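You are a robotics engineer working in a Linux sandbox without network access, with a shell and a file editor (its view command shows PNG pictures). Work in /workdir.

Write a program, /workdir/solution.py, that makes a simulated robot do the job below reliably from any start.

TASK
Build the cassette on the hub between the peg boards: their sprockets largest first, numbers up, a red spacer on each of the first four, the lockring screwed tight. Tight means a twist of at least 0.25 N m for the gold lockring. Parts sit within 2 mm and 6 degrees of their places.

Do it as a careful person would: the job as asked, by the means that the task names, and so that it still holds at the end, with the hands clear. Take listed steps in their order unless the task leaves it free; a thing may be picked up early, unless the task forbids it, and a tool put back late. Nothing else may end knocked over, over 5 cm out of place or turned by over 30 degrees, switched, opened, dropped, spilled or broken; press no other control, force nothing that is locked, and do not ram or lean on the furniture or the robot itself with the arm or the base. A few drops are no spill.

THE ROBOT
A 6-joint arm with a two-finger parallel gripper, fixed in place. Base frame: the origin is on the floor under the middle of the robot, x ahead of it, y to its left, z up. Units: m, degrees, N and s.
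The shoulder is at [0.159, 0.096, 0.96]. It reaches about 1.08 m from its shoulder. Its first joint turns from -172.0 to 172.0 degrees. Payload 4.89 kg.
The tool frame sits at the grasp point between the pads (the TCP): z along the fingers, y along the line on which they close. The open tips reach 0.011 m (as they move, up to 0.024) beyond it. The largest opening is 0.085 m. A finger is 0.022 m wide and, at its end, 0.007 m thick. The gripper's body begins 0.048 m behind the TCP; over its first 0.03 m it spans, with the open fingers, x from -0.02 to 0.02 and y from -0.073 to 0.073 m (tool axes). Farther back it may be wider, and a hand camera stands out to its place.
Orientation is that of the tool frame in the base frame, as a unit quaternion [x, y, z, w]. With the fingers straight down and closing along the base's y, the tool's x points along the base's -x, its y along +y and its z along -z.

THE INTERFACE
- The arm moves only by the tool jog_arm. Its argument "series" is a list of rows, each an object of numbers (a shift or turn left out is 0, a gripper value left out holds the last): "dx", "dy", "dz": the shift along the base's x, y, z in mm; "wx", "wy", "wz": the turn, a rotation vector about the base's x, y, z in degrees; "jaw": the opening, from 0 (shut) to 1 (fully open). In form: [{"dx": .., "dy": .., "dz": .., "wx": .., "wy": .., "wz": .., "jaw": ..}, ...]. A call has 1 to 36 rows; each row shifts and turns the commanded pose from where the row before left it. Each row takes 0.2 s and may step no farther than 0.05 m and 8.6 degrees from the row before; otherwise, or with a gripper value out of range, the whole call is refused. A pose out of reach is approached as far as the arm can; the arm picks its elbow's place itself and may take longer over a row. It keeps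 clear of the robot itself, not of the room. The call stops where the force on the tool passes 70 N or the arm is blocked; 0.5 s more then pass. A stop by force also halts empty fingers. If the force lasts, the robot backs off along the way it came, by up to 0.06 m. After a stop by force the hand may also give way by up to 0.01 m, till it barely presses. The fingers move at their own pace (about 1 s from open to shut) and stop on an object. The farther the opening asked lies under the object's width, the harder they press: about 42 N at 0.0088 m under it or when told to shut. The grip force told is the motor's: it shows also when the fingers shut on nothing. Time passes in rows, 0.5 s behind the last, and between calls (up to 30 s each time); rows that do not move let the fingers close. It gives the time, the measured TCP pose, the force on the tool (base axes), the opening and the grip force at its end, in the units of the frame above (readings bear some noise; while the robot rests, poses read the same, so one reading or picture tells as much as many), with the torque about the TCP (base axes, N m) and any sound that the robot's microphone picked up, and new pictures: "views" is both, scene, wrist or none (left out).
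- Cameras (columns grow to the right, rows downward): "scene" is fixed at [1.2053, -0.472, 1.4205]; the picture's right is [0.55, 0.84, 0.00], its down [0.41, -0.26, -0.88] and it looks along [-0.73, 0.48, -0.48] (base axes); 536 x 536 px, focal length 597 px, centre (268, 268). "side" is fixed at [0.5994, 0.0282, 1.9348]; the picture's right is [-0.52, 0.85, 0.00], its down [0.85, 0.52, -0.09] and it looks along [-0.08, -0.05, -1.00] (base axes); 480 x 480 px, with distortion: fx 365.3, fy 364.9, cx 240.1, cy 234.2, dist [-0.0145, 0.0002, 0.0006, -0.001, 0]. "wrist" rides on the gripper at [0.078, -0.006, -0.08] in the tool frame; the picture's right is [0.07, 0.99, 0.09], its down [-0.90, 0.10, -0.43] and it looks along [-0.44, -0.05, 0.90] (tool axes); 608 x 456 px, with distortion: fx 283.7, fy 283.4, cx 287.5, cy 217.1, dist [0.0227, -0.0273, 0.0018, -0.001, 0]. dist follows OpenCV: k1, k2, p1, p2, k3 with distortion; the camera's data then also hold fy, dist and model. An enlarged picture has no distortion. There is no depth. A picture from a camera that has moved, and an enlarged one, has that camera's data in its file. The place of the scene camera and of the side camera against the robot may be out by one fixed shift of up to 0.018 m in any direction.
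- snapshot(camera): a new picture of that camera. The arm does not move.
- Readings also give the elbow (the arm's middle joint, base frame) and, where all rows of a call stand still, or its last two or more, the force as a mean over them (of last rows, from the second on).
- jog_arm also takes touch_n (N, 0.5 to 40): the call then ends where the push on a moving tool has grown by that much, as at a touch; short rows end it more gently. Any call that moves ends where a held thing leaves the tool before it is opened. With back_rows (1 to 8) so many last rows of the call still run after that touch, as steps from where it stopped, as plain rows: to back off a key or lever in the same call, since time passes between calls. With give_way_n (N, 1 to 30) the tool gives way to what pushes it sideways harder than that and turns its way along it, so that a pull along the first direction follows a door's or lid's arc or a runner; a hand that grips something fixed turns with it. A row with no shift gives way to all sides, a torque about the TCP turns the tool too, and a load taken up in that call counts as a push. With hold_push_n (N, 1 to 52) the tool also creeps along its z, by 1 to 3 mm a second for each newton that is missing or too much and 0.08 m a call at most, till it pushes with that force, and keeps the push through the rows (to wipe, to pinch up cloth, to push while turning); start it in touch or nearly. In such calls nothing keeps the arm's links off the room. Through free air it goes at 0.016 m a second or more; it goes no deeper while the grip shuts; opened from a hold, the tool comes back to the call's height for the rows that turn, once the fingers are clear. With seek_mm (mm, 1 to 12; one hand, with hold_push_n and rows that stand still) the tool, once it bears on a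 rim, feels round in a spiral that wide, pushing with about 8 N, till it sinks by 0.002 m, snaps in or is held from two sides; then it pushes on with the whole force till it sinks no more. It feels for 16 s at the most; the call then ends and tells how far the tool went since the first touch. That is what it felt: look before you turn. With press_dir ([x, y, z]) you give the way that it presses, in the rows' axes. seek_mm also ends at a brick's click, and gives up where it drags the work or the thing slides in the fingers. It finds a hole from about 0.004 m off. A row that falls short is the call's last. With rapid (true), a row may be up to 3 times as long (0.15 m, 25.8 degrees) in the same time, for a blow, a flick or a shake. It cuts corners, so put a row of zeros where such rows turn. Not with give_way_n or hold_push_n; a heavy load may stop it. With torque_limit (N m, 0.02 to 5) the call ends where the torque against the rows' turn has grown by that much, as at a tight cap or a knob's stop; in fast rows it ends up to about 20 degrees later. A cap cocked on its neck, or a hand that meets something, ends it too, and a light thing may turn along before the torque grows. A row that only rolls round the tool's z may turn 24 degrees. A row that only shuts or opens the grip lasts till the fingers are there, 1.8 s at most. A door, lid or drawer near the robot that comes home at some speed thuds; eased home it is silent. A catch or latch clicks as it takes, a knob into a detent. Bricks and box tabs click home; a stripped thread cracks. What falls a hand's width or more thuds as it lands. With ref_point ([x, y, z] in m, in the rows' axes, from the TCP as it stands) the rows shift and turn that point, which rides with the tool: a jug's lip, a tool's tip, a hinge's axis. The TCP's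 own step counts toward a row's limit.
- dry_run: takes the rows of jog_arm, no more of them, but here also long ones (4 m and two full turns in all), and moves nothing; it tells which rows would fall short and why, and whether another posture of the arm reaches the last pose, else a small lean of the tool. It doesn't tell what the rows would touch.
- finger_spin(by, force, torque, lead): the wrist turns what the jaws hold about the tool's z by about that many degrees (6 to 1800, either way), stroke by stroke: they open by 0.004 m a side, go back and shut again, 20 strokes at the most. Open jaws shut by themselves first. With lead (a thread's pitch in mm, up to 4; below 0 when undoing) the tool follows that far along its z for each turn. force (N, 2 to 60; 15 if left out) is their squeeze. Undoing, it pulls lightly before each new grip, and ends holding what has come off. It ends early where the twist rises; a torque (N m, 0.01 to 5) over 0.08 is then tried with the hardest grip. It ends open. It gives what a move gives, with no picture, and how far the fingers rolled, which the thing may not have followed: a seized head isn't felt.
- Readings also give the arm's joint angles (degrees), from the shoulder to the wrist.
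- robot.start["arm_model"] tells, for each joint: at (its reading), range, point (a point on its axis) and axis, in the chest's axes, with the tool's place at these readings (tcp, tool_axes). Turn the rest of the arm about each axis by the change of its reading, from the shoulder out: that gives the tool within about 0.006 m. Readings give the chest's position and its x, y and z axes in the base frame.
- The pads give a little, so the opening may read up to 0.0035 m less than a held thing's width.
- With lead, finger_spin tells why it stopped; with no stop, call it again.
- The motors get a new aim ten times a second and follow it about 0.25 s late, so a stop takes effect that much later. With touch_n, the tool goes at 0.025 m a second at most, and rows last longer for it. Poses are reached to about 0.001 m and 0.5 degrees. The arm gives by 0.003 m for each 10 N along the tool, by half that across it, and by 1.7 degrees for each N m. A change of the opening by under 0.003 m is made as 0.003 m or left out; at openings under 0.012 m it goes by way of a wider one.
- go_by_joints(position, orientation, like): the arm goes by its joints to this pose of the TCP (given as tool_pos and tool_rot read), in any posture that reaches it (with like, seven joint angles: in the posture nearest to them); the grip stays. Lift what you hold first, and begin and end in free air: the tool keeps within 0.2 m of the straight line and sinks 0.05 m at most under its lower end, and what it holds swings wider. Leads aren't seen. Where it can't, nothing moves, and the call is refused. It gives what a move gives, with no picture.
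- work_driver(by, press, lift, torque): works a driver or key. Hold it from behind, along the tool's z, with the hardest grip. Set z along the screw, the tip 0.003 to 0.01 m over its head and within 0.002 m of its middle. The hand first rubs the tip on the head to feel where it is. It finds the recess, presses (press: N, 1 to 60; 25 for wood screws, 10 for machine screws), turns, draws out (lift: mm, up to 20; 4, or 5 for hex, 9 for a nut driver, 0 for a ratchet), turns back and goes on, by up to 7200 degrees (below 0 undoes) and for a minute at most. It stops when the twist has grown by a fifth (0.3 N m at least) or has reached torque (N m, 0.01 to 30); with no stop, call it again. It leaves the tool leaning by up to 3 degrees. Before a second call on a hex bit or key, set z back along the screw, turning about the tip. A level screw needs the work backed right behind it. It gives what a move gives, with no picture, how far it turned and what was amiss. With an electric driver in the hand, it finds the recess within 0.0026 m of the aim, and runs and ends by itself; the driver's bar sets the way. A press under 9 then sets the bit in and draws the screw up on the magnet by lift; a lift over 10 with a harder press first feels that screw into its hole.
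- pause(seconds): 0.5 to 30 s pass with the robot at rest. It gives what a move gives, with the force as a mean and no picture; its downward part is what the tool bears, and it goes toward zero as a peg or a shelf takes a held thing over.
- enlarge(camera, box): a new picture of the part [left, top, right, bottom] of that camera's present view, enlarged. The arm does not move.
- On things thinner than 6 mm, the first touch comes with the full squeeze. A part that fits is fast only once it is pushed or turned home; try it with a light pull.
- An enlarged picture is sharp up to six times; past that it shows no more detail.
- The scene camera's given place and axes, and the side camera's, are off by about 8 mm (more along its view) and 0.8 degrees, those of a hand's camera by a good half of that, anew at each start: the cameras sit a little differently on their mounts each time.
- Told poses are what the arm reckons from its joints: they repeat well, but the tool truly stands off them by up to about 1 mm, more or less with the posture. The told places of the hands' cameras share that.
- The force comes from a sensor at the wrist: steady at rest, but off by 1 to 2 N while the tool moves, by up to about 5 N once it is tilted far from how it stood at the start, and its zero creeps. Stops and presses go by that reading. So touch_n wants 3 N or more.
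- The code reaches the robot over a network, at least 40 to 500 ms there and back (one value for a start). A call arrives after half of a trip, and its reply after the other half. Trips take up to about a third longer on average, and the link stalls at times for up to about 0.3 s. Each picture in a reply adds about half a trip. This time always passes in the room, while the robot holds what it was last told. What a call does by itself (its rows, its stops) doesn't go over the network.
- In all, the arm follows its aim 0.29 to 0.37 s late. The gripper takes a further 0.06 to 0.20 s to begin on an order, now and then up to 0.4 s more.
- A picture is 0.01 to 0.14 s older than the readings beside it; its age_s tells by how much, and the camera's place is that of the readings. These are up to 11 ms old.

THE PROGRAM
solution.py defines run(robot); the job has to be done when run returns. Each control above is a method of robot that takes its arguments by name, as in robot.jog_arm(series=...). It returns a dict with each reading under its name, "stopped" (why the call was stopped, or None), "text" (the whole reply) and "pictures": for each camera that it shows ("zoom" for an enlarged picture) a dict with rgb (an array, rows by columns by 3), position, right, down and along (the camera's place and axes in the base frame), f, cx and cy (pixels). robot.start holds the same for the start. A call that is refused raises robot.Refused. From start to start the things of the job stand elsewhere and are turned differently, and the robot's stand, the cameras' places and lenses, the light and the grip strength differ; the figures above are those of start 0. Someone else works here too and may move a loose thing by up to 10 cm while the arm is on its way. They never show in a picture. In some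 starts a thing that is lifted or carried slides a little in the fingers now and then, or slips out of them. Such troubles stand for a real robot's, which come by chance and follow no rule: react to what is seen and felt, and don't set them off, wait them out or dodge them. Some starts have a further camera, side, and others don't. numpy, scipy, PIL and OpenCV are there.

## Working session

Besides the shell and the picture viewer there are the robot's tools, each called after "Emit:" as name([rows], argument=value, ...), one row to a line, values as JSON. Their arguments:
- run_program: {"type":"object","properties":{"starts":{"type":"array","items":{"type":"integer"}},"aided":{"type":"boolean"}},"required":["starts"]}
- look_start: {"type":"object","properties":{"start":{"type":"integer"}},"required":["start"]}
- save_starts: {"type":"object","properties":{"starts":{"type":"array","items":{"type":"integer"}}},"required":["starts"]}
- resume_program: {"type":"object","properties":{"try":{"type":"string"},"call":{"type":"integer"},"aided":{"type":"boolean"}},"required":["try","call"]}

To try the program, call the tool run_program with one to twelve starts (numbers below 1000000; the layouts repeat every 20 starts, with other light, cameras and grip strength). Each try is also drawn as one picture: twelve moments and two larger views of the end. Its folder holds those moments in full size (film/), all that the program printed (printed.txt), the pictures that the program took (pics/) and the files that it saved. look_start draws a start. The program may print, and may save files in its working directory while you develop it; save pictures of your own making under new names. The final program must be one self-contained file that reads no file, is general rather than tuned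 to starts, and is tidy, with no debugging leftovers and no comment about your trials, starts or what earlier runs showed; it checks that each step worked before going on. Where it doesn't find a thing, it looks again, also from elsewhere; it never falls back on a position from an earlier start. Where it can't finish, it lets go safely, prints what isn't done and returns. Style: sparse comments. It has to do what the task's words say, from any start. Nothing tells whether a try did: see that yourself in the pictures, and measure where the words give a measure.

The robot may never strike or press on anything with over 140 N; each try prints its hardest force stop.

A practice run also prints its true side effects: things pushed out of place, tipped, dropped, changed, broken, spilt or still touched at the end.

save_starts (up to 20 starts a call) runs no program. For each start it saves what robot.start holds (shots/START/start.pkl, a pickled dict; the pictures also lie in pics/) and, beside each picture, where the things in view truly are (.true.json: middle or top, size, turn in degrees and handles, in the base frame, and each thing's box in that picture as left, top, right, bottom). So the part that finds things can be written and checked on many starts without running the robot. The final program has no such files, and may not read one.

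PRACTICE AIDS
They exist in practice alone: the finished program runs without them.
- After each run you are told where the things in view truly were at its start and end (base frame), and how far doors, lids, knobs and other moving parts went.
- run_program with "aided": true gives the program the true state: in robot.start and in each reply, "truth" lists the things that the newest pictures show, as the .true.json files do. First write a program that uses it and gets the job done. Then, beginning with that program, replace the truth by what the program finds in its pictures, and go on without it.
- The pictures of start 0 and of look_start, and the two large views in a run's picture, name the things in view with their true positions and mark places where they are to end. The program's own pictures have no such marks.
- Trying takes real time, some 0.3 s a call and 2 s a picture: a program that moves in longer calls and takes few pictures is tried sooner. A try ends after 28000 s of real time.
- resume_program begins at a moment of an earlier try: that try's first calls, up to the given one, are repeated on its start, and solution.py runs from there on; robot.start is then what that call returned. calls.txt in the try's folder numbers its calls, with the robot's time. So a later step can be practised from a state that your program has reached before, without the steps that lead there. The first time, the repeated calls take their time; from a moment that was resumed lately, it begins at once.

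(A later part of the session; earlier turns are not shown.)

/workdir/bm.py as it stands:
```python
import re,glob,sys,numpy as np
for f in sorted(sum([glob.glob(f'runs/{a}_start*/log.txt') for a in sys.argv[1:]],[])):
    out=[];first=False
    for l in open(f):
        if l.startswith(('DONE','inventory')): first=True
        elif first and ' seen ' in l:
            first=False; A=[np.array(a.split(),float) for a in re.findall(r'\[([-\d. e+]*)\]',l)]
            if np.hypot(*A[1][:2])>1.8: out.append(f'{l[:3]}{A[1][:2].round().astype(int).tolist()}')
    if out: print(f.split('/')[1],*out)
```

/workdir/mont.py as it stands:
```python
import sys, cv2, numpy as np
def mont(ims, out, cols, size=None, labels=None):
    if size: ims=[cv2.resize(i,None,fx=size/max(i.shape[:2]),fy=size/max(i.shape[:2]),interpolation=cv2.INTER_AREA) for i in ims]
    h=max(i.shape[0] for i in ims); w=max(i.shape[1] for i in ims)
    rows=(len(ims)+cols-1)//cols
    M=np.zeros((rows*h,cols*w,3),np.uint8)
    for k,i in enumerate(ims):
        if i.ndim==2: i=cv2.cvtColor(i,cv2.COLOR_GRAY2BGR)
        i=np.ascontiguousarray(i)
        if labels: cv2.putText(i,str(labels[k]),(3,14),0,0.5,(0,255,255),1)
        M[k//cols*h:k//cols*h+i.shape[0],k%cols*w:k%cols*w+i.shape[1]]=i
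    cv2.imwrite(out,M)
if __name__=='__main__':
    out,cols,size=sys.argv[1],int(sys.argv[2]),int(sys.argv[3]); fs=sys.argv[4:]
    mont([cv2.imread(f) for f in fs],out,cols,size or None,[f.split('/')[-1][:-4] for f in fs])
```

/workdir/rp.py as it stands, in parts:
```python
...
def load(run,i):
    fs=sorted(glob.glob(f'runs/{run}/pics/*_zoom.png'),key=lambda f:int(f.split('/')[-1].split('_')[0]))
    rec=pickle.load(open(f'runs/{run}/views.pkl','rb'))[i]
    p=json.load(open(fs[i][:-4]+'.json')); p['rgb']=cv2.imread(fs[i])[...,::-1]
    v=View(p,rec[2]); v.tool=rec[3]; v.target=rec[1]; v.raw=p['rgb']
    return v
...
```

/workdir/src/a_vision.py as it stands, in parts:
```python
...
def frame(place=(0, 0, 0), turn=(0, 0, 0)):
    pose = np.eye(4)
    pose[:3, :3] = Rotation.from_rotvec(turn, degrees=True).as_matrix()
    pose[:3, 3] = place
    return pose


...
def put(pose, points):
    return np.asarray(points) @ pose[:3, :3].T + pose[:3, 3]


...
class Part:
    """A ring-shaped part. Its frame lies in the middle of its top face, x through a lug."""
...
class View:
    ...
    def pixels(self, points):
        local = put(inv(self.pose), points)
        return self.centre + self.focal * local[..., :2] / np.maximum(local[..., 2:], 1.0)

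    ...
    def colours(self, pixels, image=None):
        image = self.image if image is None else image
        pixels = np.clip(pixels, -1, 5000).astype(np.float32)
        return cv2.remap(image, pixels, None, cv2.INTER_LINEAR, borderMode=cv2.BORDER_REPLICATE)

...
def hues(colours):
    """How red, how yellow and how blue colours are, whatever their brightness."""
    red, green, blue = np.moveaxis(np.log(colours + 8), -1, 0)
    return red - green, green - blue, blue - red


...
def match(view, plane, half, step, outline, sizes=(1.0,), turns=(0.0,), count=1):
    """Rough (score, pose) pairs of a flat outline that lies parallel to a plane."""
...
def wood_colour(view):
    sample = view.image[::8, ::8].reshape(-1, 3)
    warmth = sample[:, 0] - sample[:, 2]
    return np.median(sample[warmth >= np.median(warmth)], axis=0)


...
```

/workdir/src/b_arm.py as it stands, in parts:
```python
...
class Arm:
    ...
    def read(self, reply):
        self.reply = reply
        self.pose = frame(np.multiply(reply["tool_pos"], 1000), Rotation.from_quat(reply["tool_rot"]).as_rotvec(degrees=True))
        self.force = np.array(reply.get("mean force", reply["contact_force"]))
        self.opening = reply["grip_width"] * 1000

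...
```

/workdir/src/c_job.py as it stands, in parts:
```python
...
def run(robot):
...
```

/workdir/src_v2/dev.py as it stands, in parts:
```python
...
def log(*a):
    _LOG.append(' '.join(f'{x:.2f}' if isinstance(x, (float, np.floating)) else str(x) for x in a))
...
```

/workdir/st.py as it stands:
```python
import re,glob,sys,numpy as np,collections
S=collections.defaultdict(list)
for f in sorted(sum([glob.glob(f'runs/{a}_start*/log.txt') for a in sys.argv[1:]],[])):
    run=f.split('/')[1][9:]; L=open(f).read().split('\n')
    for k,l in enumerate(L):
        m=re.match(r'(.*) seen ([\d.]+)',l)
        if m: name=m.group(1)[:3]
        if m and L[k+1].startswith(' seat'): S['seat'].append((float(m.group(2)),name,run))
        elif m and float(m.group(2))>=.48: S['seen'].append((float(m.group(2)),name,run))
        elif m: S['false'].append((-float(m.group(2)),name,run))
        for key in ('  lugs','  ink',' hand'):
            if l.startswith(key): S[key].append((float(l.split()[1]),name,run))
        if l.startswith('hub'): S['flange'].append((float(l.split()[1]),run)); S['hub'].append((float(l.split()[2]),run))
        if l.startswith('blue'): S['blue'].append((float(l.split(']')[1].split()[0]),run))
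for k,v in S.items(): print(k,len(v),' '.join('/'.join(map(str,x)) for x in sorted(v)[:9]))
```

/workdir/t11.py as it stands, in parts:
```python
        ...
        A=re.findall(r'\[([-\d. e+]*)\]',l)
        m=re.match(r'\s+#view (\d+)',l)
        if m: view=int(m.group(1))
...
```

```bash
cd /workdir && python3 lg.py 025; python3 st.py 025; python3 bm.py 025; grep -h " spin" runs/025*/log.txt | cut -c1-220
```

```text
025_start52 s 0.9987 done 11 t 780.4 seat z -0.3..0.4 hand>= 0.63 OK
     #1 v34 slid [-2.   0.4 -0.6] [-0.  0. -0.]
     #5 v61 unseated [ 0.21 -0.21  7.82] 6.15 2.92
     #5 v63 slid [ 0.1  0.4 -2.3] [ 0.  0. -0.]
     #10 v104 unseated [ 0.04 -0.08  4.05] 0.37 17.91
025_start53 s 0.9857 done 11 t 844.3 seat z -0.5..0.3 hand>= 0.59 OK
     inventory 10
     #3 v45 slid [ 2.  -0.1  0.2] [-0.  0.  0.]
     #7 v66 SEARCH spacer
     #8 v85 TROUBLE stopped in row 11: the held thing left the tool [-33.23 137.88  -5.57] 36.80
     #8 v85 SEARCH 13T sprocket
     #8 v94 slid [ 2.1  0.  -3.2] [ 2. -1. -0.]
025_start54 s 1.0179 done 11 t 665.1 seat z -0.2..0.3 hand>= 0.62 OK
025_start55 s 1.0153 done 11 t 668.7 seat z -0.3..0.5 hand>= 0.6 OK
025_start56 s 0.9496 done 11 t 835.2 seat z -0.4..0.4 hand>= 0.59 OK
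     inventory 10
     #7 v70 SEARCH spacer
025_start57 s 1.0190 done 11 t 771.4 seat z -0.4..0.4 hand>= 0.61 OK
     #0 v28 slid [1.6 0.3 0.1] [ 0. -0.  2.]
025_start58 s 0.9660 done 11 t 701.2 seat z -0.6..0.3 hand>= 0.63 OK
     #10 v91 unseated [ 0.11 -0.13  4.06] 0.14 2.98
025_start59 s 0.9735 done 11 t 744.4 seat z -0.5..0.5 hand>= 0.6 OK
     #6 v66 slid [ 0.   0.  -2.1] [ 4.  0. -0.]
025_start60 s 1.0027 done 11 t 810.0 seat z -0.6..0.4 hand>= 0.58 OK
     #4 v51 TROUBLE stopped in row 5: the held thing left the tool [-27.03 143.63  24.02] 52.80
     #4 v51 SEARCH 17T sprocket
025_start61 s 1.0095 done 11 t 718.6 seat z -0.3..0.5 hand>= 0.6 OK
025_start62 s 0.9611 done 11 t 715.3 seat z -0.5..0.3 hand>= 0.65 OK
025_start63 s 0.9555 done 11 t 678.2 seat z -0.4..0.1 hand>= 0.62 OK
blue 18 0.0/61 0.16/57 0.17/62 0.25/57 0.26/54 0.26/60 0.43/62 0.59/58 0.85/59
flange 12 0.97/52 0.97/56 0.97/58 0.97/63 0.98/53 0.98/54 0.98/55 0.98/57 0.98/59
hub 12 0.63/56 0.68/57 0.74/63 0.78/53 0.79/58 0.8/52 0.81/54 0.81/55 0.81/60
seen 408 0.48/19T/56 0.49/19T/54 0.51/21T/58 0.56/19T/52 0.6/11T/60 0.62/11T/55 0.62/11T/56 0.62/11T/59 0.63/11T/53
  lugs 225 0.16/19T/54 0.16/21T/58 0.31/19T/52 0.48/19T/60 0.49/19T/55 0.55/19T/62 0.59/17T/56 0.59/19T/54 0.59/19T/61
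  ink 186 1.27/21T/55 1.29/21T/54 1.34/21T/57 1.36/21T/52 1.37/21T/55 1.37/21T/58 1.38/21T/56 1.39/21T/55 1.39/21T/56
 hand 415 0.58/11T/60 0.59/11T/53 0.59/11T/56 0.6/11T/55 0.6/11T/59 0.6/11T/61 0.61/11T/57 0.62/11T/54 0.62/11T/60
seat 145 0.54/15T/60 0.55/17T/60 0.55/19T/60 0.56/15T/57 0.56/17T/54 0.57/17T/57 0.57/17T/59 0.58/13T/60 0.58/19T/55
false 24 -0.47/21T/58 -0.45/19T/62 -0.41/21T/56 -0.39/13T/53 -0.39/17T/59 -0.39/17T/59 -0.37/13T/59 -0.35/15T/55 -0.34/13T/55
025_start52 spa[2, -1] 15T[2, -2] spa[2, 0]
025_start53 19T[0, 2] 15T[1, 2] spa[6, -2] 13T[2, 1] 11T[3, 4]
025_start54 15T[2, 2] spa[0, 2] 13T[0, 2]
025_start55 17T[-2, -1] 15T[-2, -2] spa[-4, 1] 13T[-2, 0]
025_start56 spa[3, 0] 15T[-1, -3] spa[11, 3] 13T[2, 1] 11T[1, -3]
025_start57 17T[1, -2] 13T[-1, -2] 11T[2, 1]
025_start58 17T[-1, -4] spa[-2, -4] spa[-3, -3] 13T[-2, -2] 11T[0, 2]
025_start59 spa[1, -2] spa[2, -2] spa[-2, -1] 13T[-2, 0] 11T[-2, 0]
025_start60 spa[2, -2] spa[2, 0] spa[2, -1]
025_start61 17T[-2, -1] spa[0, 2]
025_start62 15T[0, -3] spa[-1, -2] 13T[-2, -3] 11T[-1, 2]
025_start63 spa[2, -1] spa[2, -2] 13T[3, -3] 11T[-1, -4]
 spin fingers rolled: 1080.0 | strokes: 7 [ 586.  -176.2 1008.7] 148.00
 spin fingers rolled: 202.0 | strokes: 4 | stopped: the twist at the wrist rose to the torque asked for [ 586.  -176.1 1008.2] 2.90
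 spin fingers rolled: 1080.0 | strokes: 7 [ 576.1 -151.9 1018. ] 148.60
 spin fingers rolled: 128.0 | strokes: 3 | stopped: the twist at the wrist rose to the torque asked for [ 577.3 -151.7 1018.1] 58.10
 spin fingers rolled: 1035.0 | strokes: 8 | stopped: the twist at the wrist rose to the torque asked for [ 560.1 -175.2 1022.1] 95.30
 spin fingers rolled: 1090.0 | strokes: 7 [ 597.7 -327.1 1012.7] 146.40
 spin fingers rolled: 125.0 | strokes: 3 | stopped: the twist at the wrist rose to the torque asked for [ 597.8 -327.6 1012.9] 33.30
 spin fingers rolled: 1080.0 | strokes: 7 [ 689.3 -234.1 1006.2] 148.20
 spin fingers rolled: 276.0 | strokes: 4 | stopped: the twist at the wrist rose to the torque asked for [ 689.6 -234.  1006.4] 22.40
 spin fingers rolled: 1070.0 | strokes: 7 [ 594.5  -36.7 1025.6] 151.20
 spin fingers rolled: 146.0 | strokes: 3 | stopped: the twist at the wrist rose to the torque asked for [ 595.   -37.2 1025.6] 66.20
 spin fingers rolled: 1080.0 | strokes: 7 [ 622.4 -200.7 1012.3] 148.00
 spin fingers rolled: 454.0 | strokes: 5 | stopped: the twist at the wrist rose to the torque asked for [ 623.1 -201.2 1011.1] 9.50
 spin fingers rolled: 1100.0 | strokes: 7 [ 589.7 -373.4 1009.4] 152.30
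 spin fingers rolled: 181.0 | strokes: 4 | stopped: the twist at the wrist rose to the torque asked for [ 589.8 -373.4 1009. ] -18.70
 spin fingers rolled: 1070.0 | strokes: 7 [ 674.2  -18.8 1016.4] 155.60
 spin fingers rolled: 18.0 | strokes: 2 | stopped: the twist at the wrist rose to the torque asked for [ 674.2  -18.9 1016.9] 5.10
 spin fingers rolled: 1090.0 | strokes: 7 [ 629.6 -315.4 1012. ] 148.00
 spin fingers rolled: 38.0 | strokes: 2 | stopped: the twist at the wrist rose to the torque asked for [ 629.5 -315.2 1012.8] -32.80
 spin fingers rolled: 992.0 | strokes: 8 | stopped: the twist at the wrist rose to the torque asked for [ 673.3 -185.9 1001.3] 11.30
 spin fingers rolled: 1100.0 | strokes: 7 [ 521.6 -276.  1005.4] 154.80
 spin fingers rolled: 81.0 | strokes: 3 | stopped: the twist at the wrist rose to the torque asked for [ 521.6 -276.  1006.1] 71.10
```

```bash
cd /workdir && cat vw.py; grep -n -A60 "TROUBLE" runs/025_start53/log.txt | cut -c1-200 | head -80; grep -n -A40 "TROUBLE" runs/025_start60/log.txt | cut -c1-200 | head -50
```

```text
import sys,glob,subprocess
run=sys.argv[1]; idx=[int(a) for a in sys.argv[2:]]
fs=sorted(glob.glob(f'runs/{run}/pics/*_zoom.png'))
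n=len(idx); cols=min(n,3) if n!=4 else 2
subprocess.run(['python3','mont.py','view/a.png',str(cols),str(800 if n<=2 else 640 if n==4 else 520)]+[fs[i] for i in idx])
250:TROUBLE stopped in row 11: the held thing left the tool; the commanded pose is now the measured one [-33.23 137.88  -5.57] 36.80
251-SEARCH 13T sprocket
252-   #view 86 t=537.9
253-13T sprocket seen 0.25 [ 572.79 -149.03  975.36] off [-4.24  3.05 -8.69] tilt 7.22 yaw 45.17 False
254-   #view 87 t=551.7
255-13T sprocket seen 0.19 [ 575.26 -154.63  976.45] off [ -1.77  -2.55 -14.99] tilt 34.80 yaw 173.82 False
256-   #view 88 t=566.7
257-13T sprocket seen 0.29 [ 580.16 -148.23  972.51] off [  3.13   3.85 -18.93] tilt 14.84 yaw -22.90 True
258-   #view 89 t=582.9
259-sightings [('13T', 0.51, 541, 26, 895), ('13T', 0.35, 538, 26, 896), ('13T', 0.34, 533, 29, 913), ('13T', 0.32, 532, 29, 914), ('13T', 0.32, 550, 22, 883)]
260-   #view 90 t=582.9
261-13T sprocket seen 0.78 [536.63  27.92 905.16] off [-3.97  2.15 10.55] tilt 22.22 yaw 73.17 True
262-  lugs 0.78
263-  ink 3.50
264-   #view 91 t=601.1
265-13T sprocket seen 0.76 [537.47  28.09 904.6 ] off [ 0.84  0.18 -0.56] tilt 22.12 yaw 73.18 True
266-  lugs 0.69
267-  ink 3.22
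268- grasp 17.59 depth 7.22 heading 58.05 tilt 12.17 ground 7.20
269-   #view 92 t=610.8
270-13T sprocket seen 0.67 [537.54  28.56 904.07] off [ 0.08  0.46 -0.53] tilt 22.06 yaw 73.16 True
271-  lugs 0.60
272-  ink 3.48
273- at [ 0.11 -0.36 -0.73] [-0.6 -0.1  0.4] room 9.25
274- shut 51.20 expect 51.05 [-0.48 -0.1   0.35] 25.80
275-   #view 93 t=621.2
276- hand 0.68 [ 0.38 -0.04 -0.05] [0.41 0.24 0.06] w 51.20 vs hub [-39.68 180.37 -71.05] 22.13 F [-0.8  -0.09 -0.33]
277-   #view 94 t=626.2
278- hand 0.74 [ 2.11  0.03 -3.15] [ 2.07 -1.08 -0.45] w 50.80 vs hub [-2.31 -0.26 22.8 ] 2.57 F [-0.21 -0.07 -0.72]
279-   #view 95 t=634.8
280- hand 0.80 [-0.05  0.01  0.06] [ 0.   -0.07 -0.01] w 50.80 vs hub [ 0.88 -0.38  3.21] 0.11 F [ 0.05 -0.46 -0.38]
281- down 0.64 [ 0.4  -0.35  0.29] [-0.2 -0.4 -0.5]
282-   #view 96 t=640.8
283-13T sprocket seen 0.63 [ 577.29 -151.86  984.39] off [0.26 0.23 0.35] tilt 0.37 yaw 27.94 True
284- seat [0.26 0.23 0.35] 0.37 -0.06
285-DONE 13T sprocket
286-   #view 97 t=653.6
287-11T sprocket seen 0.76 [ 519.16 -241.84  912.13] off [2.95 3.68 0.69] tilt 0.47 yaw 93.21 True
288-  lugs 0.85
289- grasp 2.28 depth 6.47 heading 18.21 tilt 0.47 ground 7.49
290-   #view 98 t=660.1
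291-11T sprocket seen 0.63 [ 519.26 -241.65  911.57] off [ 0.11  0.19 -0.56] tilt 0.17 yaw 93.22 True
292-  lugs 0.64
293- at [ 0.36 -0.19 -0.47] [-0.4 -0.1 -0.3] room 9.64
294- shut 43.50 expect 43.56 [-0.24 -0.22 -0.21] 25.20
295-   #view 99 t=678.6
296- hand 0.59 [-0.67 -0.04  0.47] [ 0.05 -0.2  -0.52] w 43.50 vs hub [-57.03 -89.96 -64.85] 0.28 F [-0.37 -0.18 -1.13]
297-   #view 100 t=689.6
298- hand 0.67 [-0.06 -0.01  0.07] [ 0.01 -0.04  0.02] w 43.50 vs hub [-0.23 -0.09 22.26] 0.26 F [-0.08 -0.34 -0.46]
299-   #view 101 t=694.4
300- hand 0.70 [-0.04 -0.    0.06] [-0.06 -0.02  0.01] w 43.50 vs hub [ 0.27 -0.11  1.93] 0.18 F [-0.09  0.3   0.52]
301- down -4.29 [-0.04 -0.26 -0.03] [ 0.  -0.5 -0.1]
302-   #view 102 t=699.9
303-11T sprocket seen 0.69 [ 576.98 -152.31  989.21] off [-0.05 -0.23  0.04] tilt 0.25 yaw 67.86 True
304- seat [-0.05 -0.23  0.04] 0.25 -0.14
305-DONE 11T sprocket
306-   #view 103 t=703.8
307-lockring seen 0.79 [ 481.44 -127.9   902.26] off [-0.13  0.39  0.37] tilt 0.17 yaw -0.00 True
308- grasp 0.00 depth 8.40 heading 0.00 tilt 0.17 ground -0.33
309-   #view 104 t=708.9
310-lockring seen 0.79 [ 481.34 -127.56  902.12] off [-0.11  0.35 -0.14] tilt 0.18 yaw -0.00 True
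149:TROUBLE stopped in row 5: the held thing left the tool; the commanded pose is now the measured one [-27.03 143.63  24.02] 52.80
150-SEARCH 17T sprocket
151-   #view 52 t=293.2
152-17T sprocket seen 0.23 [672.43  -7.39 956.99] off [ -2.29  11.74 -16.04] tilt 28.39 yaw -116.45 True
153-   #view 53 t=308.7
154-17T sprocket seen 0.21 [674.73 -25.36 975.32] off [ -0.    -6.23 -15.67] tilt 6.23 yaw 1.84 True
155-   #view 54 t=327.1
156-17T sprocket seen 0.21 [668.37 -30.61 962.59] off [ -6.36 -11.49 -28.39] tilt 19.33 yaw 32.69 True
157-   #view 55 t=346.2
158-sightings [('17T', 0.47, 653, 133, 891), ('17T', 0.38, 643, 134, 918), ('17T', 0.35, 657, 129, 882), ('17T', 0.33, 653, 134, 892), ('17T', 0.3, 654, 130, 892)]
159-   #view 56 t=346.2
160-17T sprocket seen 0.78 [647.79 133.35 905.44] off [-5.38  0.03 14.68] tilt 21.73 yaw 89.19 True
161-  lugs 0.81
162-  ink 2.22
163-   #view 57 t=372.0
164-17T sprocket seen 0.80 [647.68 133.48 905.31] off [-0.11  0.13 -0.13] tilt 21.75 yaw 89.23 True
165-  lugs 0.83
166-  ink 2.30
167- grasp 19.50 depth 11.01 heading -75.97 tilt 11.84 ground 7.23
168-   #view 58 t=382.4
169-17T sprocket seen 0.76 [647.66 133.54 905.58] off [-0.02  0.06  0.27] tilt 21.94 yaw 89.16 True
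170-  lugs 0.83
171-  ink 2.37
172- at [ 0.02  0.16 -0.39] [0.1 0.6 0.3] room 8.83
173- shut 66.70 expect 67.17 [0.51 0.54 0.4 ] 29.20
174-   #view 59 t=393.6
175- hand 0.78 [-0.57  0.13 -0.34] [-0.36 -0.62  0.29] w 66.70 vs hub [-27.15 152.63 -69.87] 22.26 F [ 0.39  0.44 -0.64]
176-   #view 60 t=399.1
177- hand 0.73 [ 0.05 -0.02 -0.05] [0.01 0.24 0.  ] w 66.70 vs hub [ 0.08  0.06 18.83] 0.38 F [ 0.22  0.35 -0.76]
178-   #view 61 t=406.7
179- hand 0.83 [-0.    0.01  0.08] [-0.01 -0.05  0.  ] w 66.70 vs hub [ 0.04  0.16 -0.92] 0.13 F [-0.09  0.4  -0.57]
180- down -9.38 [ 0.03  0.28 -0.16] [-0.1  0.3 -0.4]
181-   #view 62 t=413.7
182-17T sprocket seen 0.55 [674.76 -18.99 973.31] off [0.03 0.14 0.27] tilt 0.12 yaw 158.91 True
183- seat [0.03 0.14 0.27] 0.12 0.41
184-DONE 17T sprocket
185-   #view 63 t=431.2
186-spacer seen 0.84 [533.8  153.61 906.88] off [ 1.87 -0.1   1.1 ] tilt 0.26 yaw 0.10 True
187- grasp 0.00 depth 12.21 heading -0.00 tilt 0.26 ground 7.62
188-   #view 64 t=436.6
189-spacer seen 0.77 [533.79 153.69 907.65] off [-0.02  0.07  0.77] tilt 0.14 yaw 0.10 True
```

View /workdir/runs/025_start53/film.png

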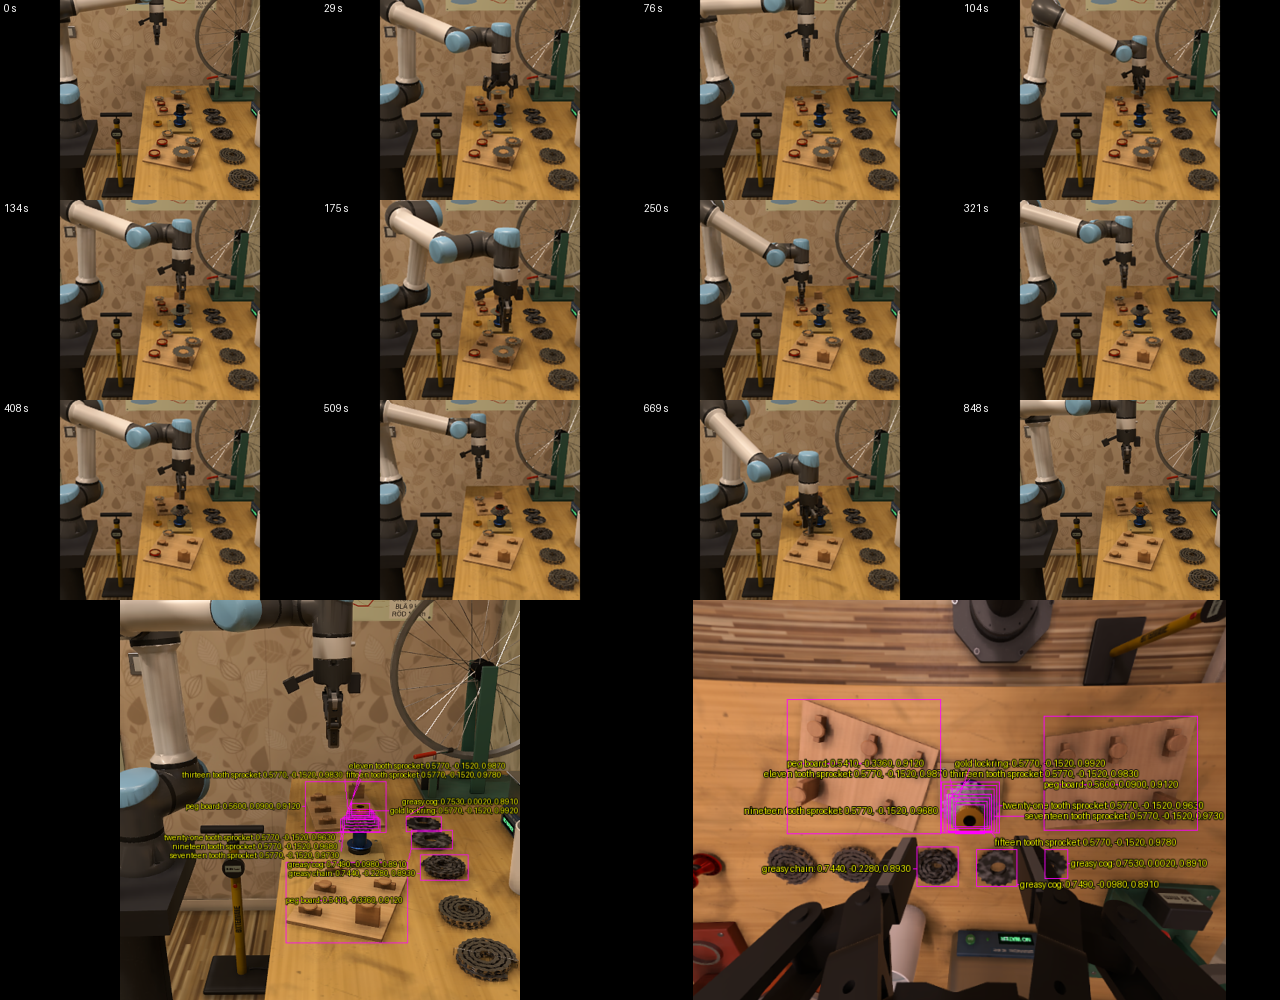

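```bash
cd /workdir && python3 - <<'EOF'
import glob,subprocess
a=sorted(glob.glob('runs/025_start53/pics/*_zoom.png')); b=sorted(glob.glob('runs/025_start60/pics/*_zoom.png'))
subprocess.run(['python3','mont.py','view/a.png','3','520',a[91],a[94],a[96],b[57],b[60],b[62]])
EOF
```

```text
(no output)
```

View /workdir/view/a.png

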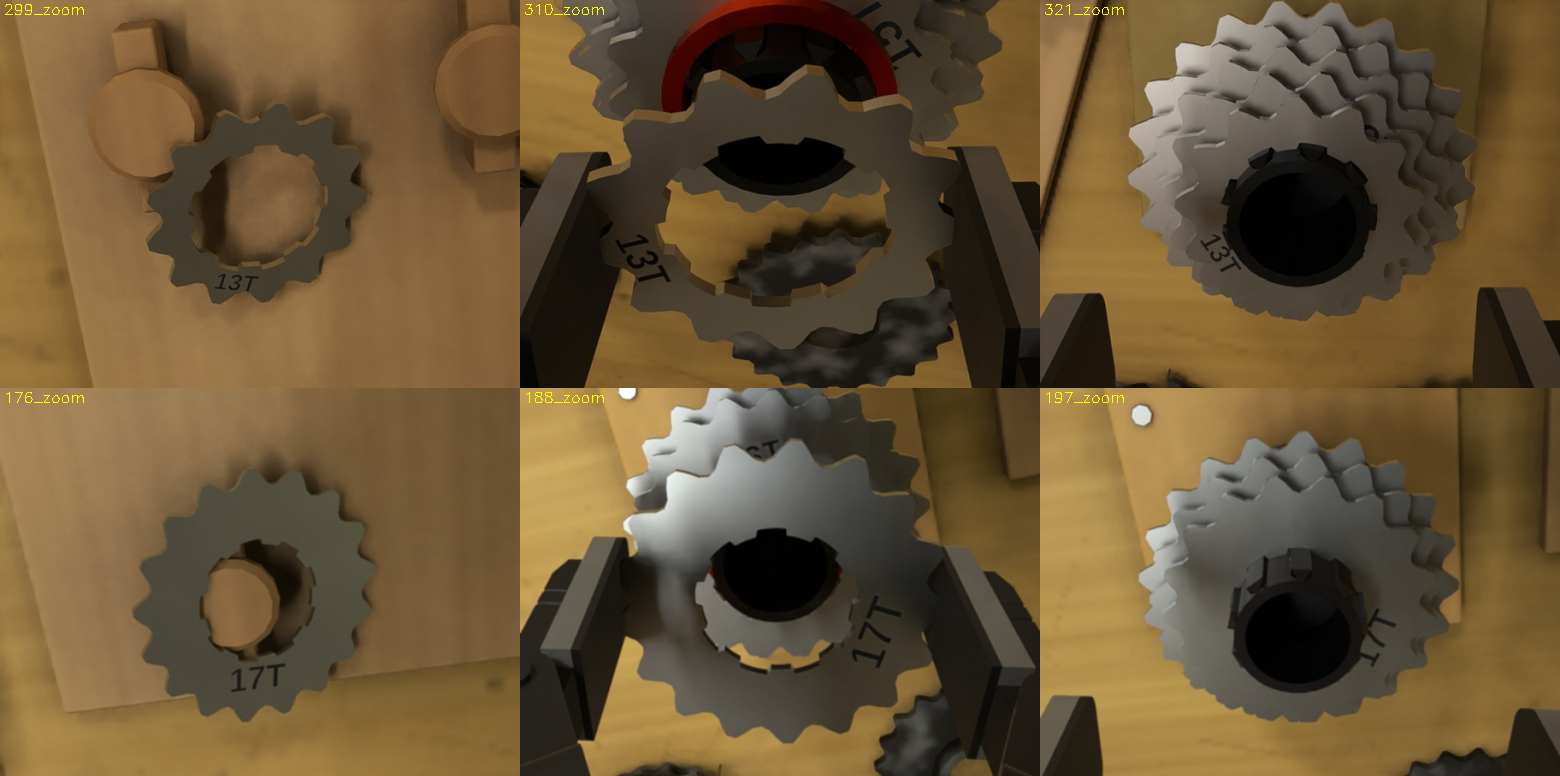

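```bash
cd /workdir && for s in 53 56; do echo == $s; sed -n '/^spline/,/^inventory/p' runs/025_start$s/log.txt | grep -v "ink\|lugs" | cut -c1-420; grep -A32 "SEARCH spacer" runs/025_start$s/log.txt | cut -c1-300; done
```

```text
== 53
spline 28.00 [6.75, 8.0, 7.75, 8.0, 8.0, 8.25]
   #view 11 t=36.3
sightings [('spa', 0.96, 492, -310, 914), ('19T', 0.86, 558, -425, 938), ('15T', 0.68, 612, -308, 905), ('11T', 0.57, 515, -247, 914), ('loc', 0.56, 482, -124, 895), ('11T', 0.49, 711, -395, 930), ('13T', 0.46, 706, -390, 938), ('15T', 0.45, 712, -394, 930), ('17T', 0.42, 555, -418, 945), ('21T', 0.39, 564, -429, 930)]
   #view 12 t=36.3
spacer seen 0.89 [ 492.2  -309.87  908.34] off [ 0.67  0.56 -5.24] tilt 0.11 yaw -0.00 True
   #view 13 t=36.3
19T sprocket seen 0.89 [ 559.24 -425.57  934.98] off [ 1.02 -0.71 -2.91] tilt 0.24 yaw 57.60 True
   #view 14 t=36.3
15T sprocket seen 0.78 [ 610.23 -307.9   908.23] off [-1.39 -0.11  3.64] tilt 0.31 yaw 116.33 True
   #view 15 t=36.3
11T sprocket seen 0.76 [ 516.2  -245.52  911.44] off [ 0.86  1.03 -2.15] tilt 0.39 yaw 93.61 True
   #view 16 t=36.3
lockring seen 0.83 [ 481.58 -128.29  901.88] off [-0.71 -4.39  6.79] tilt 0.15 yaw -0.00 True
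   #view 17 t=36.3
13T sprocket seen 0.39 [ 704.43 -389.59  941.13] off [-1.69  0.28  3.24] tilt 1.53 yaw -140.80 True
   #view 18 t=68.3
sightings [('spa', 0.96, 507, 84, 914), ('spa', 0.94, 515, 4, 905), ('21T', 0.66, 607, 173, 930), ('17T', 0.64, 619, 47, 905), ('13T', 0.52, 500, 159, 905), ('17T', 0.39, 705, 5, 938), ('13T', 0.36, 691, 5, 945), ('21T', 0.35, 725, 4, 922), ('13T', 0.34, 698, 18, 945), ('21T', 0.34, 726, -89, 922)]
   #view 19 t=68.3
spacer seen 0.85 [507.8   84.13 907.48] off [ 1.15  0.33 -6.1 ] tilt 0.69 yaw -0.01 True
   #view 20 t=68.3
spacer seen 0.94 [515.42   3.37 908.31] off [-0.05 -0.15  3.71] tilt 0.70 yaw -0.02 True
   #view 21 t=68.3
21T sprocket seen 0.80 [604.72 171.11 934.27] off [-1.96 -1.58  4.08] tilt 0.26 yaw 117.13 True
   #view 22 t=68.3
17T sprocket seen 0.74 [617.58  46.67 908.23] off [-1.53 -0.12  3.64] tilt 0.27 yaw 75.76 True
   #view 23 t=68.3
13T sprocket seen 0.77 [499.28 158.03 907.69] off [-0.59 -0.93  3.09] tilt 0.36 yaw 74.27 True
   #view 24 t=81.8
sightings [('spa', 0.95, 517, 5, 905), ('spa', 0.93, 493, -312, 905)]
inventory 10
SEARCH spacer
   #view 67 t=410.1
spacer seen 0.28 [ 583.4  -153.9   965.97] off [  6.37  -1.81 -16.11] tilt 42.79 yaw 1.83 False
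   #view 68 t=415.3
spacer seen 0.26 [ 585.29 -143.62  967.52] off [  8.26   8.46 -25.1 ] tilt 21.88 yaw 27.20 False
   #view 69 t=421.9
spacer seen 0.28 [ 579.41 -157.47  963.34] off [  2.38  -5.39 -29.28] tilt 38.65 yaw 26.91 False
   #view 70 t=428.3
sightings []
   #view 71 t=433.4
sightings []
   #view 72 t=445.0
sightings []
   #view 73 t=452.2
sightings []
   #view 74 t=457.9
sightings []
   #view 75 t=463.9
sightings [('spa', 0.94, 460, -383, 914)]
   #view 76 t=463.9
spacer seen 0.94 [ 463.25 -383.8   908.45] off [ 2.91 -0.42 -5.13] tilt 0.28 yaw -0.01 True
   #view 77 t=472.0
spacer seen 0.94 [ 462.98 -383.46  909.11] off [-0.26  0.33  0.65] tilt 0.34 yaw -0.00 True
 grasp 0.00 depth 8.40 heading 0.00 tilt 0.34 ground 7.49
   #view 78 t=480.1
spacer seen 0.86 [ 462.97 -383.02  909.28] off [-0.02  0.44  0.17] tilt 0.28 yaw -0.00 True
 at [ 0.02 -0.02  0.46] [-0.4 -0.3  0.5] room 9.26
 shut 40.70 expect 41.14 [-0.29 -0.13  0.63] 26.20
   #view 79 t=488.9
 hand 0.79 [ 0.22 -0.04 -0.22] [0.3  0.21 0.  ] w 40.70 vs hub [-113.83 -230.82  -66.05] 0.42 F [-0.14 -0.01 -0.54]
   #view 80 t=493.3
 hand 0.81 [-0.05 -0.01 -0.  ] [0.05 0.05 0.  ] w 40.70 vs hub [ 0.47 -0.09 19.86] 0.06 F [ 0.32 -0.27 -0.55]
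   #view 81 t=498.3
== 56
spline 30.75 [10.0, 11.75, 10.75, 10.5, 11.0, 11.25]
   #view 11 t=39.4
sightings [('spa', 0.9, 578, -484, 896), ('11T', 0.9, 578, -556, 905), ('spa', 0.9, 580, -409, 896), ('17T', 0.85, 680, -438, 896), ('15T', 0.8, 682, -556, 929), ('21T', 0.51, 826, -198, 914), ('13T', 0.45, 578, -555, 896), ('19T', 0.41, 680, -436, 887), ('15T', 0.41, 671, -441, 914), ('13T', 0.4, 678, -548, 937)]
   #view 12 t=39.4
spacer seen 0.93 [ 577.65 -483.95  900.65] off [0.   0.36 4.18] tilt 0.72 yaw -0.02 False
   #view 13 t=39.4
11T sprocket seen 0.76 [ 577.66 -556.91  903.37] off [-0.05 -0.96 -2.01] tilt 0.32 yaw 110.45 True
   #view 14 t=39.4
spacer seen 0.93 [ 580.24 -409.28  899.55] off [-0.15  0.03  3.08] tilt 0.62 yaw -0.00 True
   #view 15 t=39.4
17T sprocket seen 0.82 [ 678.68 -438.01  899.72] off [-1.36 -0.3   3.25] tilt 0.13 yaw 108.19 True
   #view 16 t=39.4
15T sprocket seen 0.79 [ 683.61 -557.4   925.58] off [ 1.82 -1.51 -3.9 ] tilt 0.29 yaw 39.08 True
   #view 17 t=39.4
21T sprocket seen 0.41 [ 829.23 -195.14  911.93] off [ 3.56  3.09 -1.91] tilt 0.18 yaw 27.65 True
   #view 18 t=77.4
sightings [('spa', 0.91, 650, -19, 896), ('spa', 0.89, 663, -92, 896), ('21T', 0.63, 743, 76, 922), ('19T', 0.62, 831, -69, 905), ('13T', 0.55, 637, 60, 896), ('19T', 0.54, 764, -51, 896), ('21T', 0.47, 826, -157, 914), ('13T', 0.36, 820, -65, 905), ('13T', 0.36, 858, -79, 887), ('19T', 0.35, 814, -155, 922)]
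   #view 19 t=77.4
spacer seen 0.83 [649.54 -19.9  899.23] off [-0.36 -0.66  2.76] tilt 0.33 yaw -0.01 True
   #view 20 t=77.4
spacer seen 0.80 [661.97 -91.48 899.47] off [-0.74  0.02  2.99] tilt 0.24 yaw -0.00 True
   #view 21 t=77.4
21T sprocket seen 0.78 [741.73  75.66 924.68] off [-0.89 -0.5   2.84] tilt 0.24 yaw 42.26 True
   #view 22 t=77.4
19T sprocket seen 0.48 [842.59 -69.91 894.7 ] off [ 11.68  -1.16 -10.68] tilt 0.28 yaw -124.25 True
   #view 23 t=77.4
13T sprocket seen 0.73 [636.73  59.14 899.49] off [-0.59 -0.49  3.02] tilt 0.48 yaw 110.10 True
   #view 24 t=77.4
19T sprocket seen 0.69 [762.56 -51.11 899.21] off [-1.04 -0.14  2.74] tilt 0.35 yaw -70.26 True
   #view 25 t=105.0
sightings [('spa', 0.94, 663, -91, 896), ('spa', 0.92, 650, -19, 896), ('spa', 0.9, 581, -410, 896), ('loc', 0.82, 578, -194, 896)]
   #view 26 t=105.0
lockring seen 0.69 [ 578.78 -193.4   893.5 ] off [ 1.01  0.54 -2.98] tilt 0.23 yaw -0.00 True
inventory 10
SEARCH spacer
   #view 71 t=442.9
spacer seen 0.31 [ 700.54 -231.58  957.93] off [ 11.2    2.83 -12.42] tilt 18.36 yaw -0.02 False
   #view 72 t=448.4
spacer seen 0.27 [ 692.93 -225.54  958.05] off [  3.58   8.87 -22.46] tilt 13.66 yaw 30.64 False
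   #view 73 t=455.2
spacer seen 0.26 [ 693.6  -234.54  962.41] off [  4.26  -0.13 -18.1 ] tilt 23.59 yaw 28.68 False
   #view 74 t=462.0
sightings []
   #view 75 t=467.1
sightings []
   #view 76 t=478.6
sightings []
   #view 77 t=486.1
sightings []
   #view 78 t=492.0
sightings []
   #view 79 t=498.1
sightings [('spa', 0.87, 578, -487, 896)]
   #view 80 t=498.1
spacer seen 0.88 [ 578.11 -486.78  899.38] off [-0.32  0.03  2.91] tilt 0.11 yaw 0.01 True
   #view 81 t=506.6
spacer seen 0.85 [ 578.26 -486.53  899.65] off [0.15 0.25 0.27] tilt 0.09 yaw 0.02 True
 grasp 0.00 depth 7.90 heading 0.00 tilt 0.09 ground 7.20
   #view 82 t=514.6
spacer seen 0.73 [ 578.51 -486.42  899.84] off [0.25 0.11 0.19] tilt 0.12 yaw 0.02 True
 at [ 0.14 -0.17  0.54] [ 0.5 -0.5 -0.4] room 8.66
 shut 39.50 expect 39.64 [ 0.58 -0.25  0.24] 31.60
   #view 83 t=526.4
 hand 0.75 [ 0.57  0.08 -0.11] [0.06 0.35 0.  ] w 39.50 vs hub [-111.11 -251.65  -63.16] 0.36 F [ 0.65 -0.08 -0.53]
   #view 84 t=531.2
 hand 0.73 [ 0.07 -0.   -0.13] [0.06 0.19 0.  ] w 39.50 vs hub [ 0.81 -0.59 20.68] 0.13 F [ 0.63 -0.06  0.08]
   #view 85 t=539.2
```

```bash
cd /workdir && cat rp.py; python3 - <<'EOF'
import glob,subprocess
a=sorted(glob.glob('runs/025_start53/pics/*_zoom.png')); b=sorted(glob.glob('runs/025_start56/pics/*_zoom.png'))
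subprocess.run(['python3','mont.py','view/a.png','3','520',a[11],a[75],a[77],b[11],b[12],b[81]])
EOF
```

```text
import sys,glob,json,pickle,cv2,numpy as np
sys.path.insert(0,'/workdir')
from solution import *
from mont import mont
def load(run,i):
    fs=sorted(glob.glob(f'runs/{run}/pics/*_zoom.png'),key=lambda f:int(f.split('/')[-1].split('_')[0]))
    rec=pickle.load(open(f'runs/{run}/views.pkl','rb'))[i]
    p=json.load(open(fs[i][:-4]+'.json')); p['rgb']=cv2.imread(fs[i])[...,::-1]
    v=View(p,rec[2]); v.tool=rec[3]; v.target=rec[1]; v.raw=p['rgb']
    return v
def draw(v,outlines,z=2):
    im=cv2.resize(np.ascontiguousarray(v.raw[...,::-1]),None,fx=z,fy=z,interpolation=cv2.INTER_CUBIC)
    for o,c in zip(outlines,[(0,255,0),(255,0,255),(255,255,0),(0,255,255)]*9):
        for p in v.pixels(o[:,:3]): cv2.circle(im,tuple(np.round((p+.5)*z*16-8).astype(int).tolist()),20,c,-1,cv2.LINE_AA,4)
    return im
```

View /workdir/view/a.png

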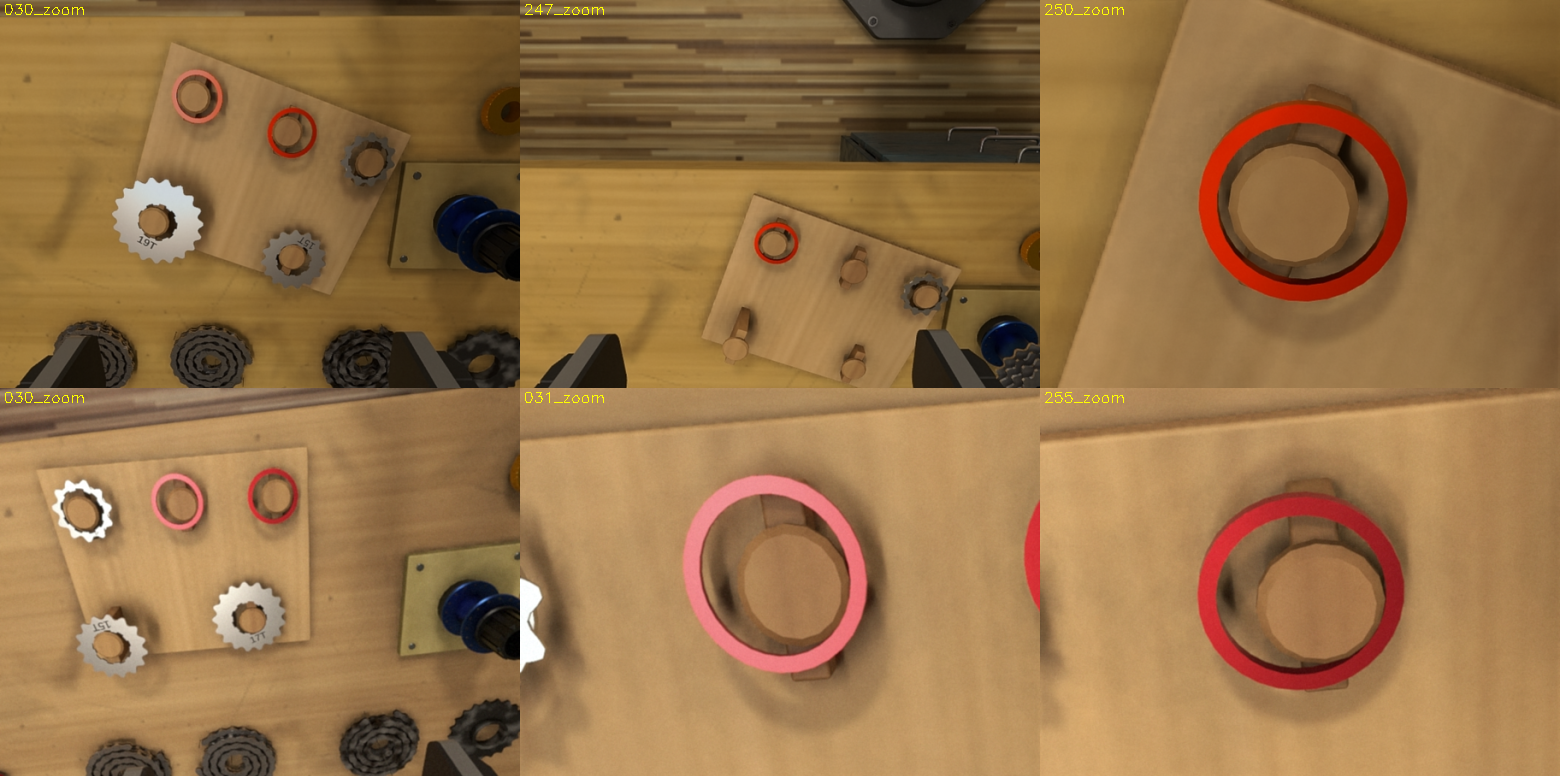

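```bash
cd /workdir && cat > col.py <<'EOF'
import re,glob,pickle,sys
from rp import *
rows=[]
for d in sorted(glob.glob('runs/019*')+glob.glob('runs/025*')+glob.glob('runs/020*')):
    run=d[5:]
    try: L=open(d+'/log.txt').read().split('\n')
    except: continue
    wood=None
    for l in L:
        m=re.match(r'\s+#view (\d+)',l)
        if m: vi=int(m.group(1)); continue
        if l.startswith('hub'): s=float(l.split()[-1])
        if l.startswith('sightings') and wood is None: wood=wood_colour(load(run,vi))
        m=re.match(r'(spacer|lockring|(\d+)T sprocket) seen ([\d.]+) \[([^\]]*)\].* tilt ([\d.]+)',l)
        if m and float(m.group(3))>0.55 and float(m.group(5))<2:
            p=Part('sprocket',s,int(m.group(2))) if m.group(2) else Part(m.group(1),s)
            v=load(run,vi); pose=frame(np.array(m.group(4).split(),float))
            face=np.median(v.colours(v.pixels(put(pose,p.face))[None])[0],axis=0)
            rows.append((p.kind,run,vi,np.subtract(hues(face),hues(wood)),face,wood))
pickle.dump(rows,open('col.pkl','wb'))
EOF
OMP_NUM_THREADS=1 python3 col.py; python3 - <<'EOF'
import pickle,numpy as np
np.set_printoptions(precision=2,suppress=True)
R=pickle.load(open('/workdir/col.pkl','rb'))
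def show(kind,key,n=8,name=''):
    print(kind,name,sum(r[0]==kind for r in R))
    for r in sorted([r for r in R if r[0]==kind],key=key)[:n]: print('  ',r[1],r[2],r[3],r[4].round(),r[5].round())
show('spacer',lambda r:r[3][0],name='min red')
show('lockring',lambda r:r[3][1],name='min yellow')
show('lockring',lambda r:-r[3][0],name='max red')
show('sprocket',lambda r:r[3][2],name='min blue')
show('sprocket',lambda r:r[4][2]/r[5][2],4,name='min bright')
show('sprocket',lambda r:-r[3][0],4,name='max red')
EOF
```

```text
spacer min red 601
   020_start36 83 [ 0.33 -0.39  0.05] [255. 141. 108.] [233. 183.  93.]
   025_start56 12 [ 0.35 -0.43  0.08] [240. 130. 134.] [182. 142.  93.]
   019_start41 15 [ 0.37 -0.31 -0.05] [254. 121. 103.] [199. 138.  84.]
   025_start61 15 [ 0.39 -0.46  0.07] [255. 128. 104.] [190. 143.  71.]
   019_start50 16 [ 0.45 -0.5   0.05] [217. 112. 107.] [168. 140.  78.]
   025_start55 14 [ 0.48 -0.3  -0.18] [241. 108.  91.] [186. 139.  85.]
   020_start32 14 [ 0.51 -0.44 -0.08] [242. 108.  95.] [204. 157.  87.]
   020_start24 15 [ 0.55 -0.62  0.07] [255. 102. 104.] [237. 169.  89.]
lockring min yellow 306
   020_start27 99 [-0.29 -0.18  0.47] [237. 244. 150.] [197. 149.  74.]
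   020_start27 103 [-0.29 -0.17  0.46] [237. 243. 148.] [197. 149.  74.]
   020_start20 112 [-0.25 -0.08  0.33] [248. 252. 194.] [165. 129.  90.]
   020_start20 116 [-0.26 -0.08  0.34] [235. 242. 185.] [165. 129.  90.]
   020_start36 131 [-0.19  0.02  0.17] [254. 242. 122.] [233. 183.  93.]
   020_start36 127 [-0.19  0.05  0.14] [254. 242. 118.] [233. 183.  93.]
   020_start24 114 [-0.17  0.12  0.05] [254. 218. 101.] [237. 169.  89.]
   020_start24 118 [-0.16  0.14  0.03] [251. 213.  97.] [237. 169.  89.]
lockring max red 306
   020_start24 135 [ 0.27  0.99 -1.26] [88. 45.  3.] [237. 169.  89.]
   019_start45 79 [ 0.24  0.83 -1.07] [92. 49.  7.] [215. 153.  91.]
   020_start27 120 [ 0.24  1.34 -1.58] [93. 53.  0.] [197. 149.  74.]
   019_start45 80 [ 0.23  0.84 -1.07] [100.  54.   8.] [215. 153.  91.]
   020_start24 119 [ 0.23  0.9  -1.13] [84. 45.  4.] [237. 169.  89.]
   025_start62 93 [ 0.22  1.22 -1.44] [94. 54.  3.] [202. 151.  86.]
   025_start62 92 [ 0.22  1.21 -1.43] [88. 50.  2.] [202. 151.  86.]
   025_start62 88 [ 0.22  1.21 -1.43] [90. 51.  2.] [202. 151.  86.]
sprocket min blue 908
   020_start26 81 [-0.1  -0.19  0.29] [67. 55. 43.] [165. 124.  80.]
   020_start26 27 [-0.11 -0.19  0.29] [75. 62. 48.] [165. 124.  80.]
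   020_start26 37 [-0.1 -0.2  0.3] [66. 55. 43.] [165. 124.  80.]
   020_start26 91 [-0.1  -0.21  0.31] [80. 66. 53.] [165. 124.  80.]
   025_start56 66 [-0.08 -0.24  0.31] [68. 57. 47.] [182. 142.  93.]
   020_start26 98 [-0.1  -0.22  0.32] [82. 68. 55.] [165. 124.  80.]
   020_start26 74 [-0.1  -0.23  0.32] [84. 69. 57.] [165. 124.  80.]
   020_start26 22 [-0.11 -0.21  0.32] [81. 68. 54.] [165. 124.  80.]
sprocket min bright 908
   020_start22 159 [-0.13 -0.23  0.36] [58. 48. 39.] [169. 123.  79.]
   025_start54 76 [-0.12 -0.29  0.41] [72. 65. 48.] [216. 172.  96.]
   025_start58 27 [-0.12 -0.28  0.39] [71. 55. 44.] [206. 145.  88.]
   019_start45 26 [-0.07 -0.29  0.36] [77. 58. 46.] [215. 153.  91.]
sprocket max red 908
   020_start32 74 [-0.05 -0.4   0.45] [83. 67. 56.] [204. 157.  87.]
   019_start44 26 [-0.06 -0.35  0.4 ] [61. 52. 40.] [166. 135.  73.]
   019_start42 27 [-0.06 -0.34  0.4 ] [80. 61. 48.] [187. 136.  74.]
   025_start62 28 [-0.06 -0.3   0.36] [97. 76. 59.] [202. 151.  86.]
```

```bash
cd /workdir && python3 - <<'EOF'
import pickle,numpy as np
np.set_printoptions(precision=2,suppress=True)
R=pickle.load(open('/workdir/col.pkl','rb'))
print('spacer red where yellow>0',sorted(round(float(r[3][0]),2) for r in R if r[0]=='spacer' and r[3][1]>0)[:6])
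f=lambda r:round(float(r[3][0]-min(r[3][1],0)/2),2)
for k in ('spacer','lockring','sprocket'):
    a=sorted(f(r) for r in R if r[0]==k); print(k,a[:4],a[-4:])
print(sorted((round(float(r[3][1]),2),r[1],r[2]) for r in R if r[0]=='lockring')[8:16])
EOF
```

```text
spacer red where yellow>0 [0.86, 0.89, 0.9, 0.91, 0.91, 0.92]
spacer [0.52, 0.53, 0.56, 0.62] [2.3, 2.32, 2.33, 2.35]
lockring [-0.27, -0.22, -0.21, -0.21] [0.23, 0.24, 0.24, 0.27]
sprocket [-0.08, -0.08, -0.08, -0.07] [0.15, 0.16, 0.16, 0.17]
[(0.15, '020_start22', 177), (0.24, '025_start60', 93), (0.26, '020_start24', 124), (0.32, '019_start48', 25), (0.34, '020_start25', 103), (0.35, '019_start48', 82), (0.36, '020_start25', 109), (0.37, '020_start25', 110)]
```

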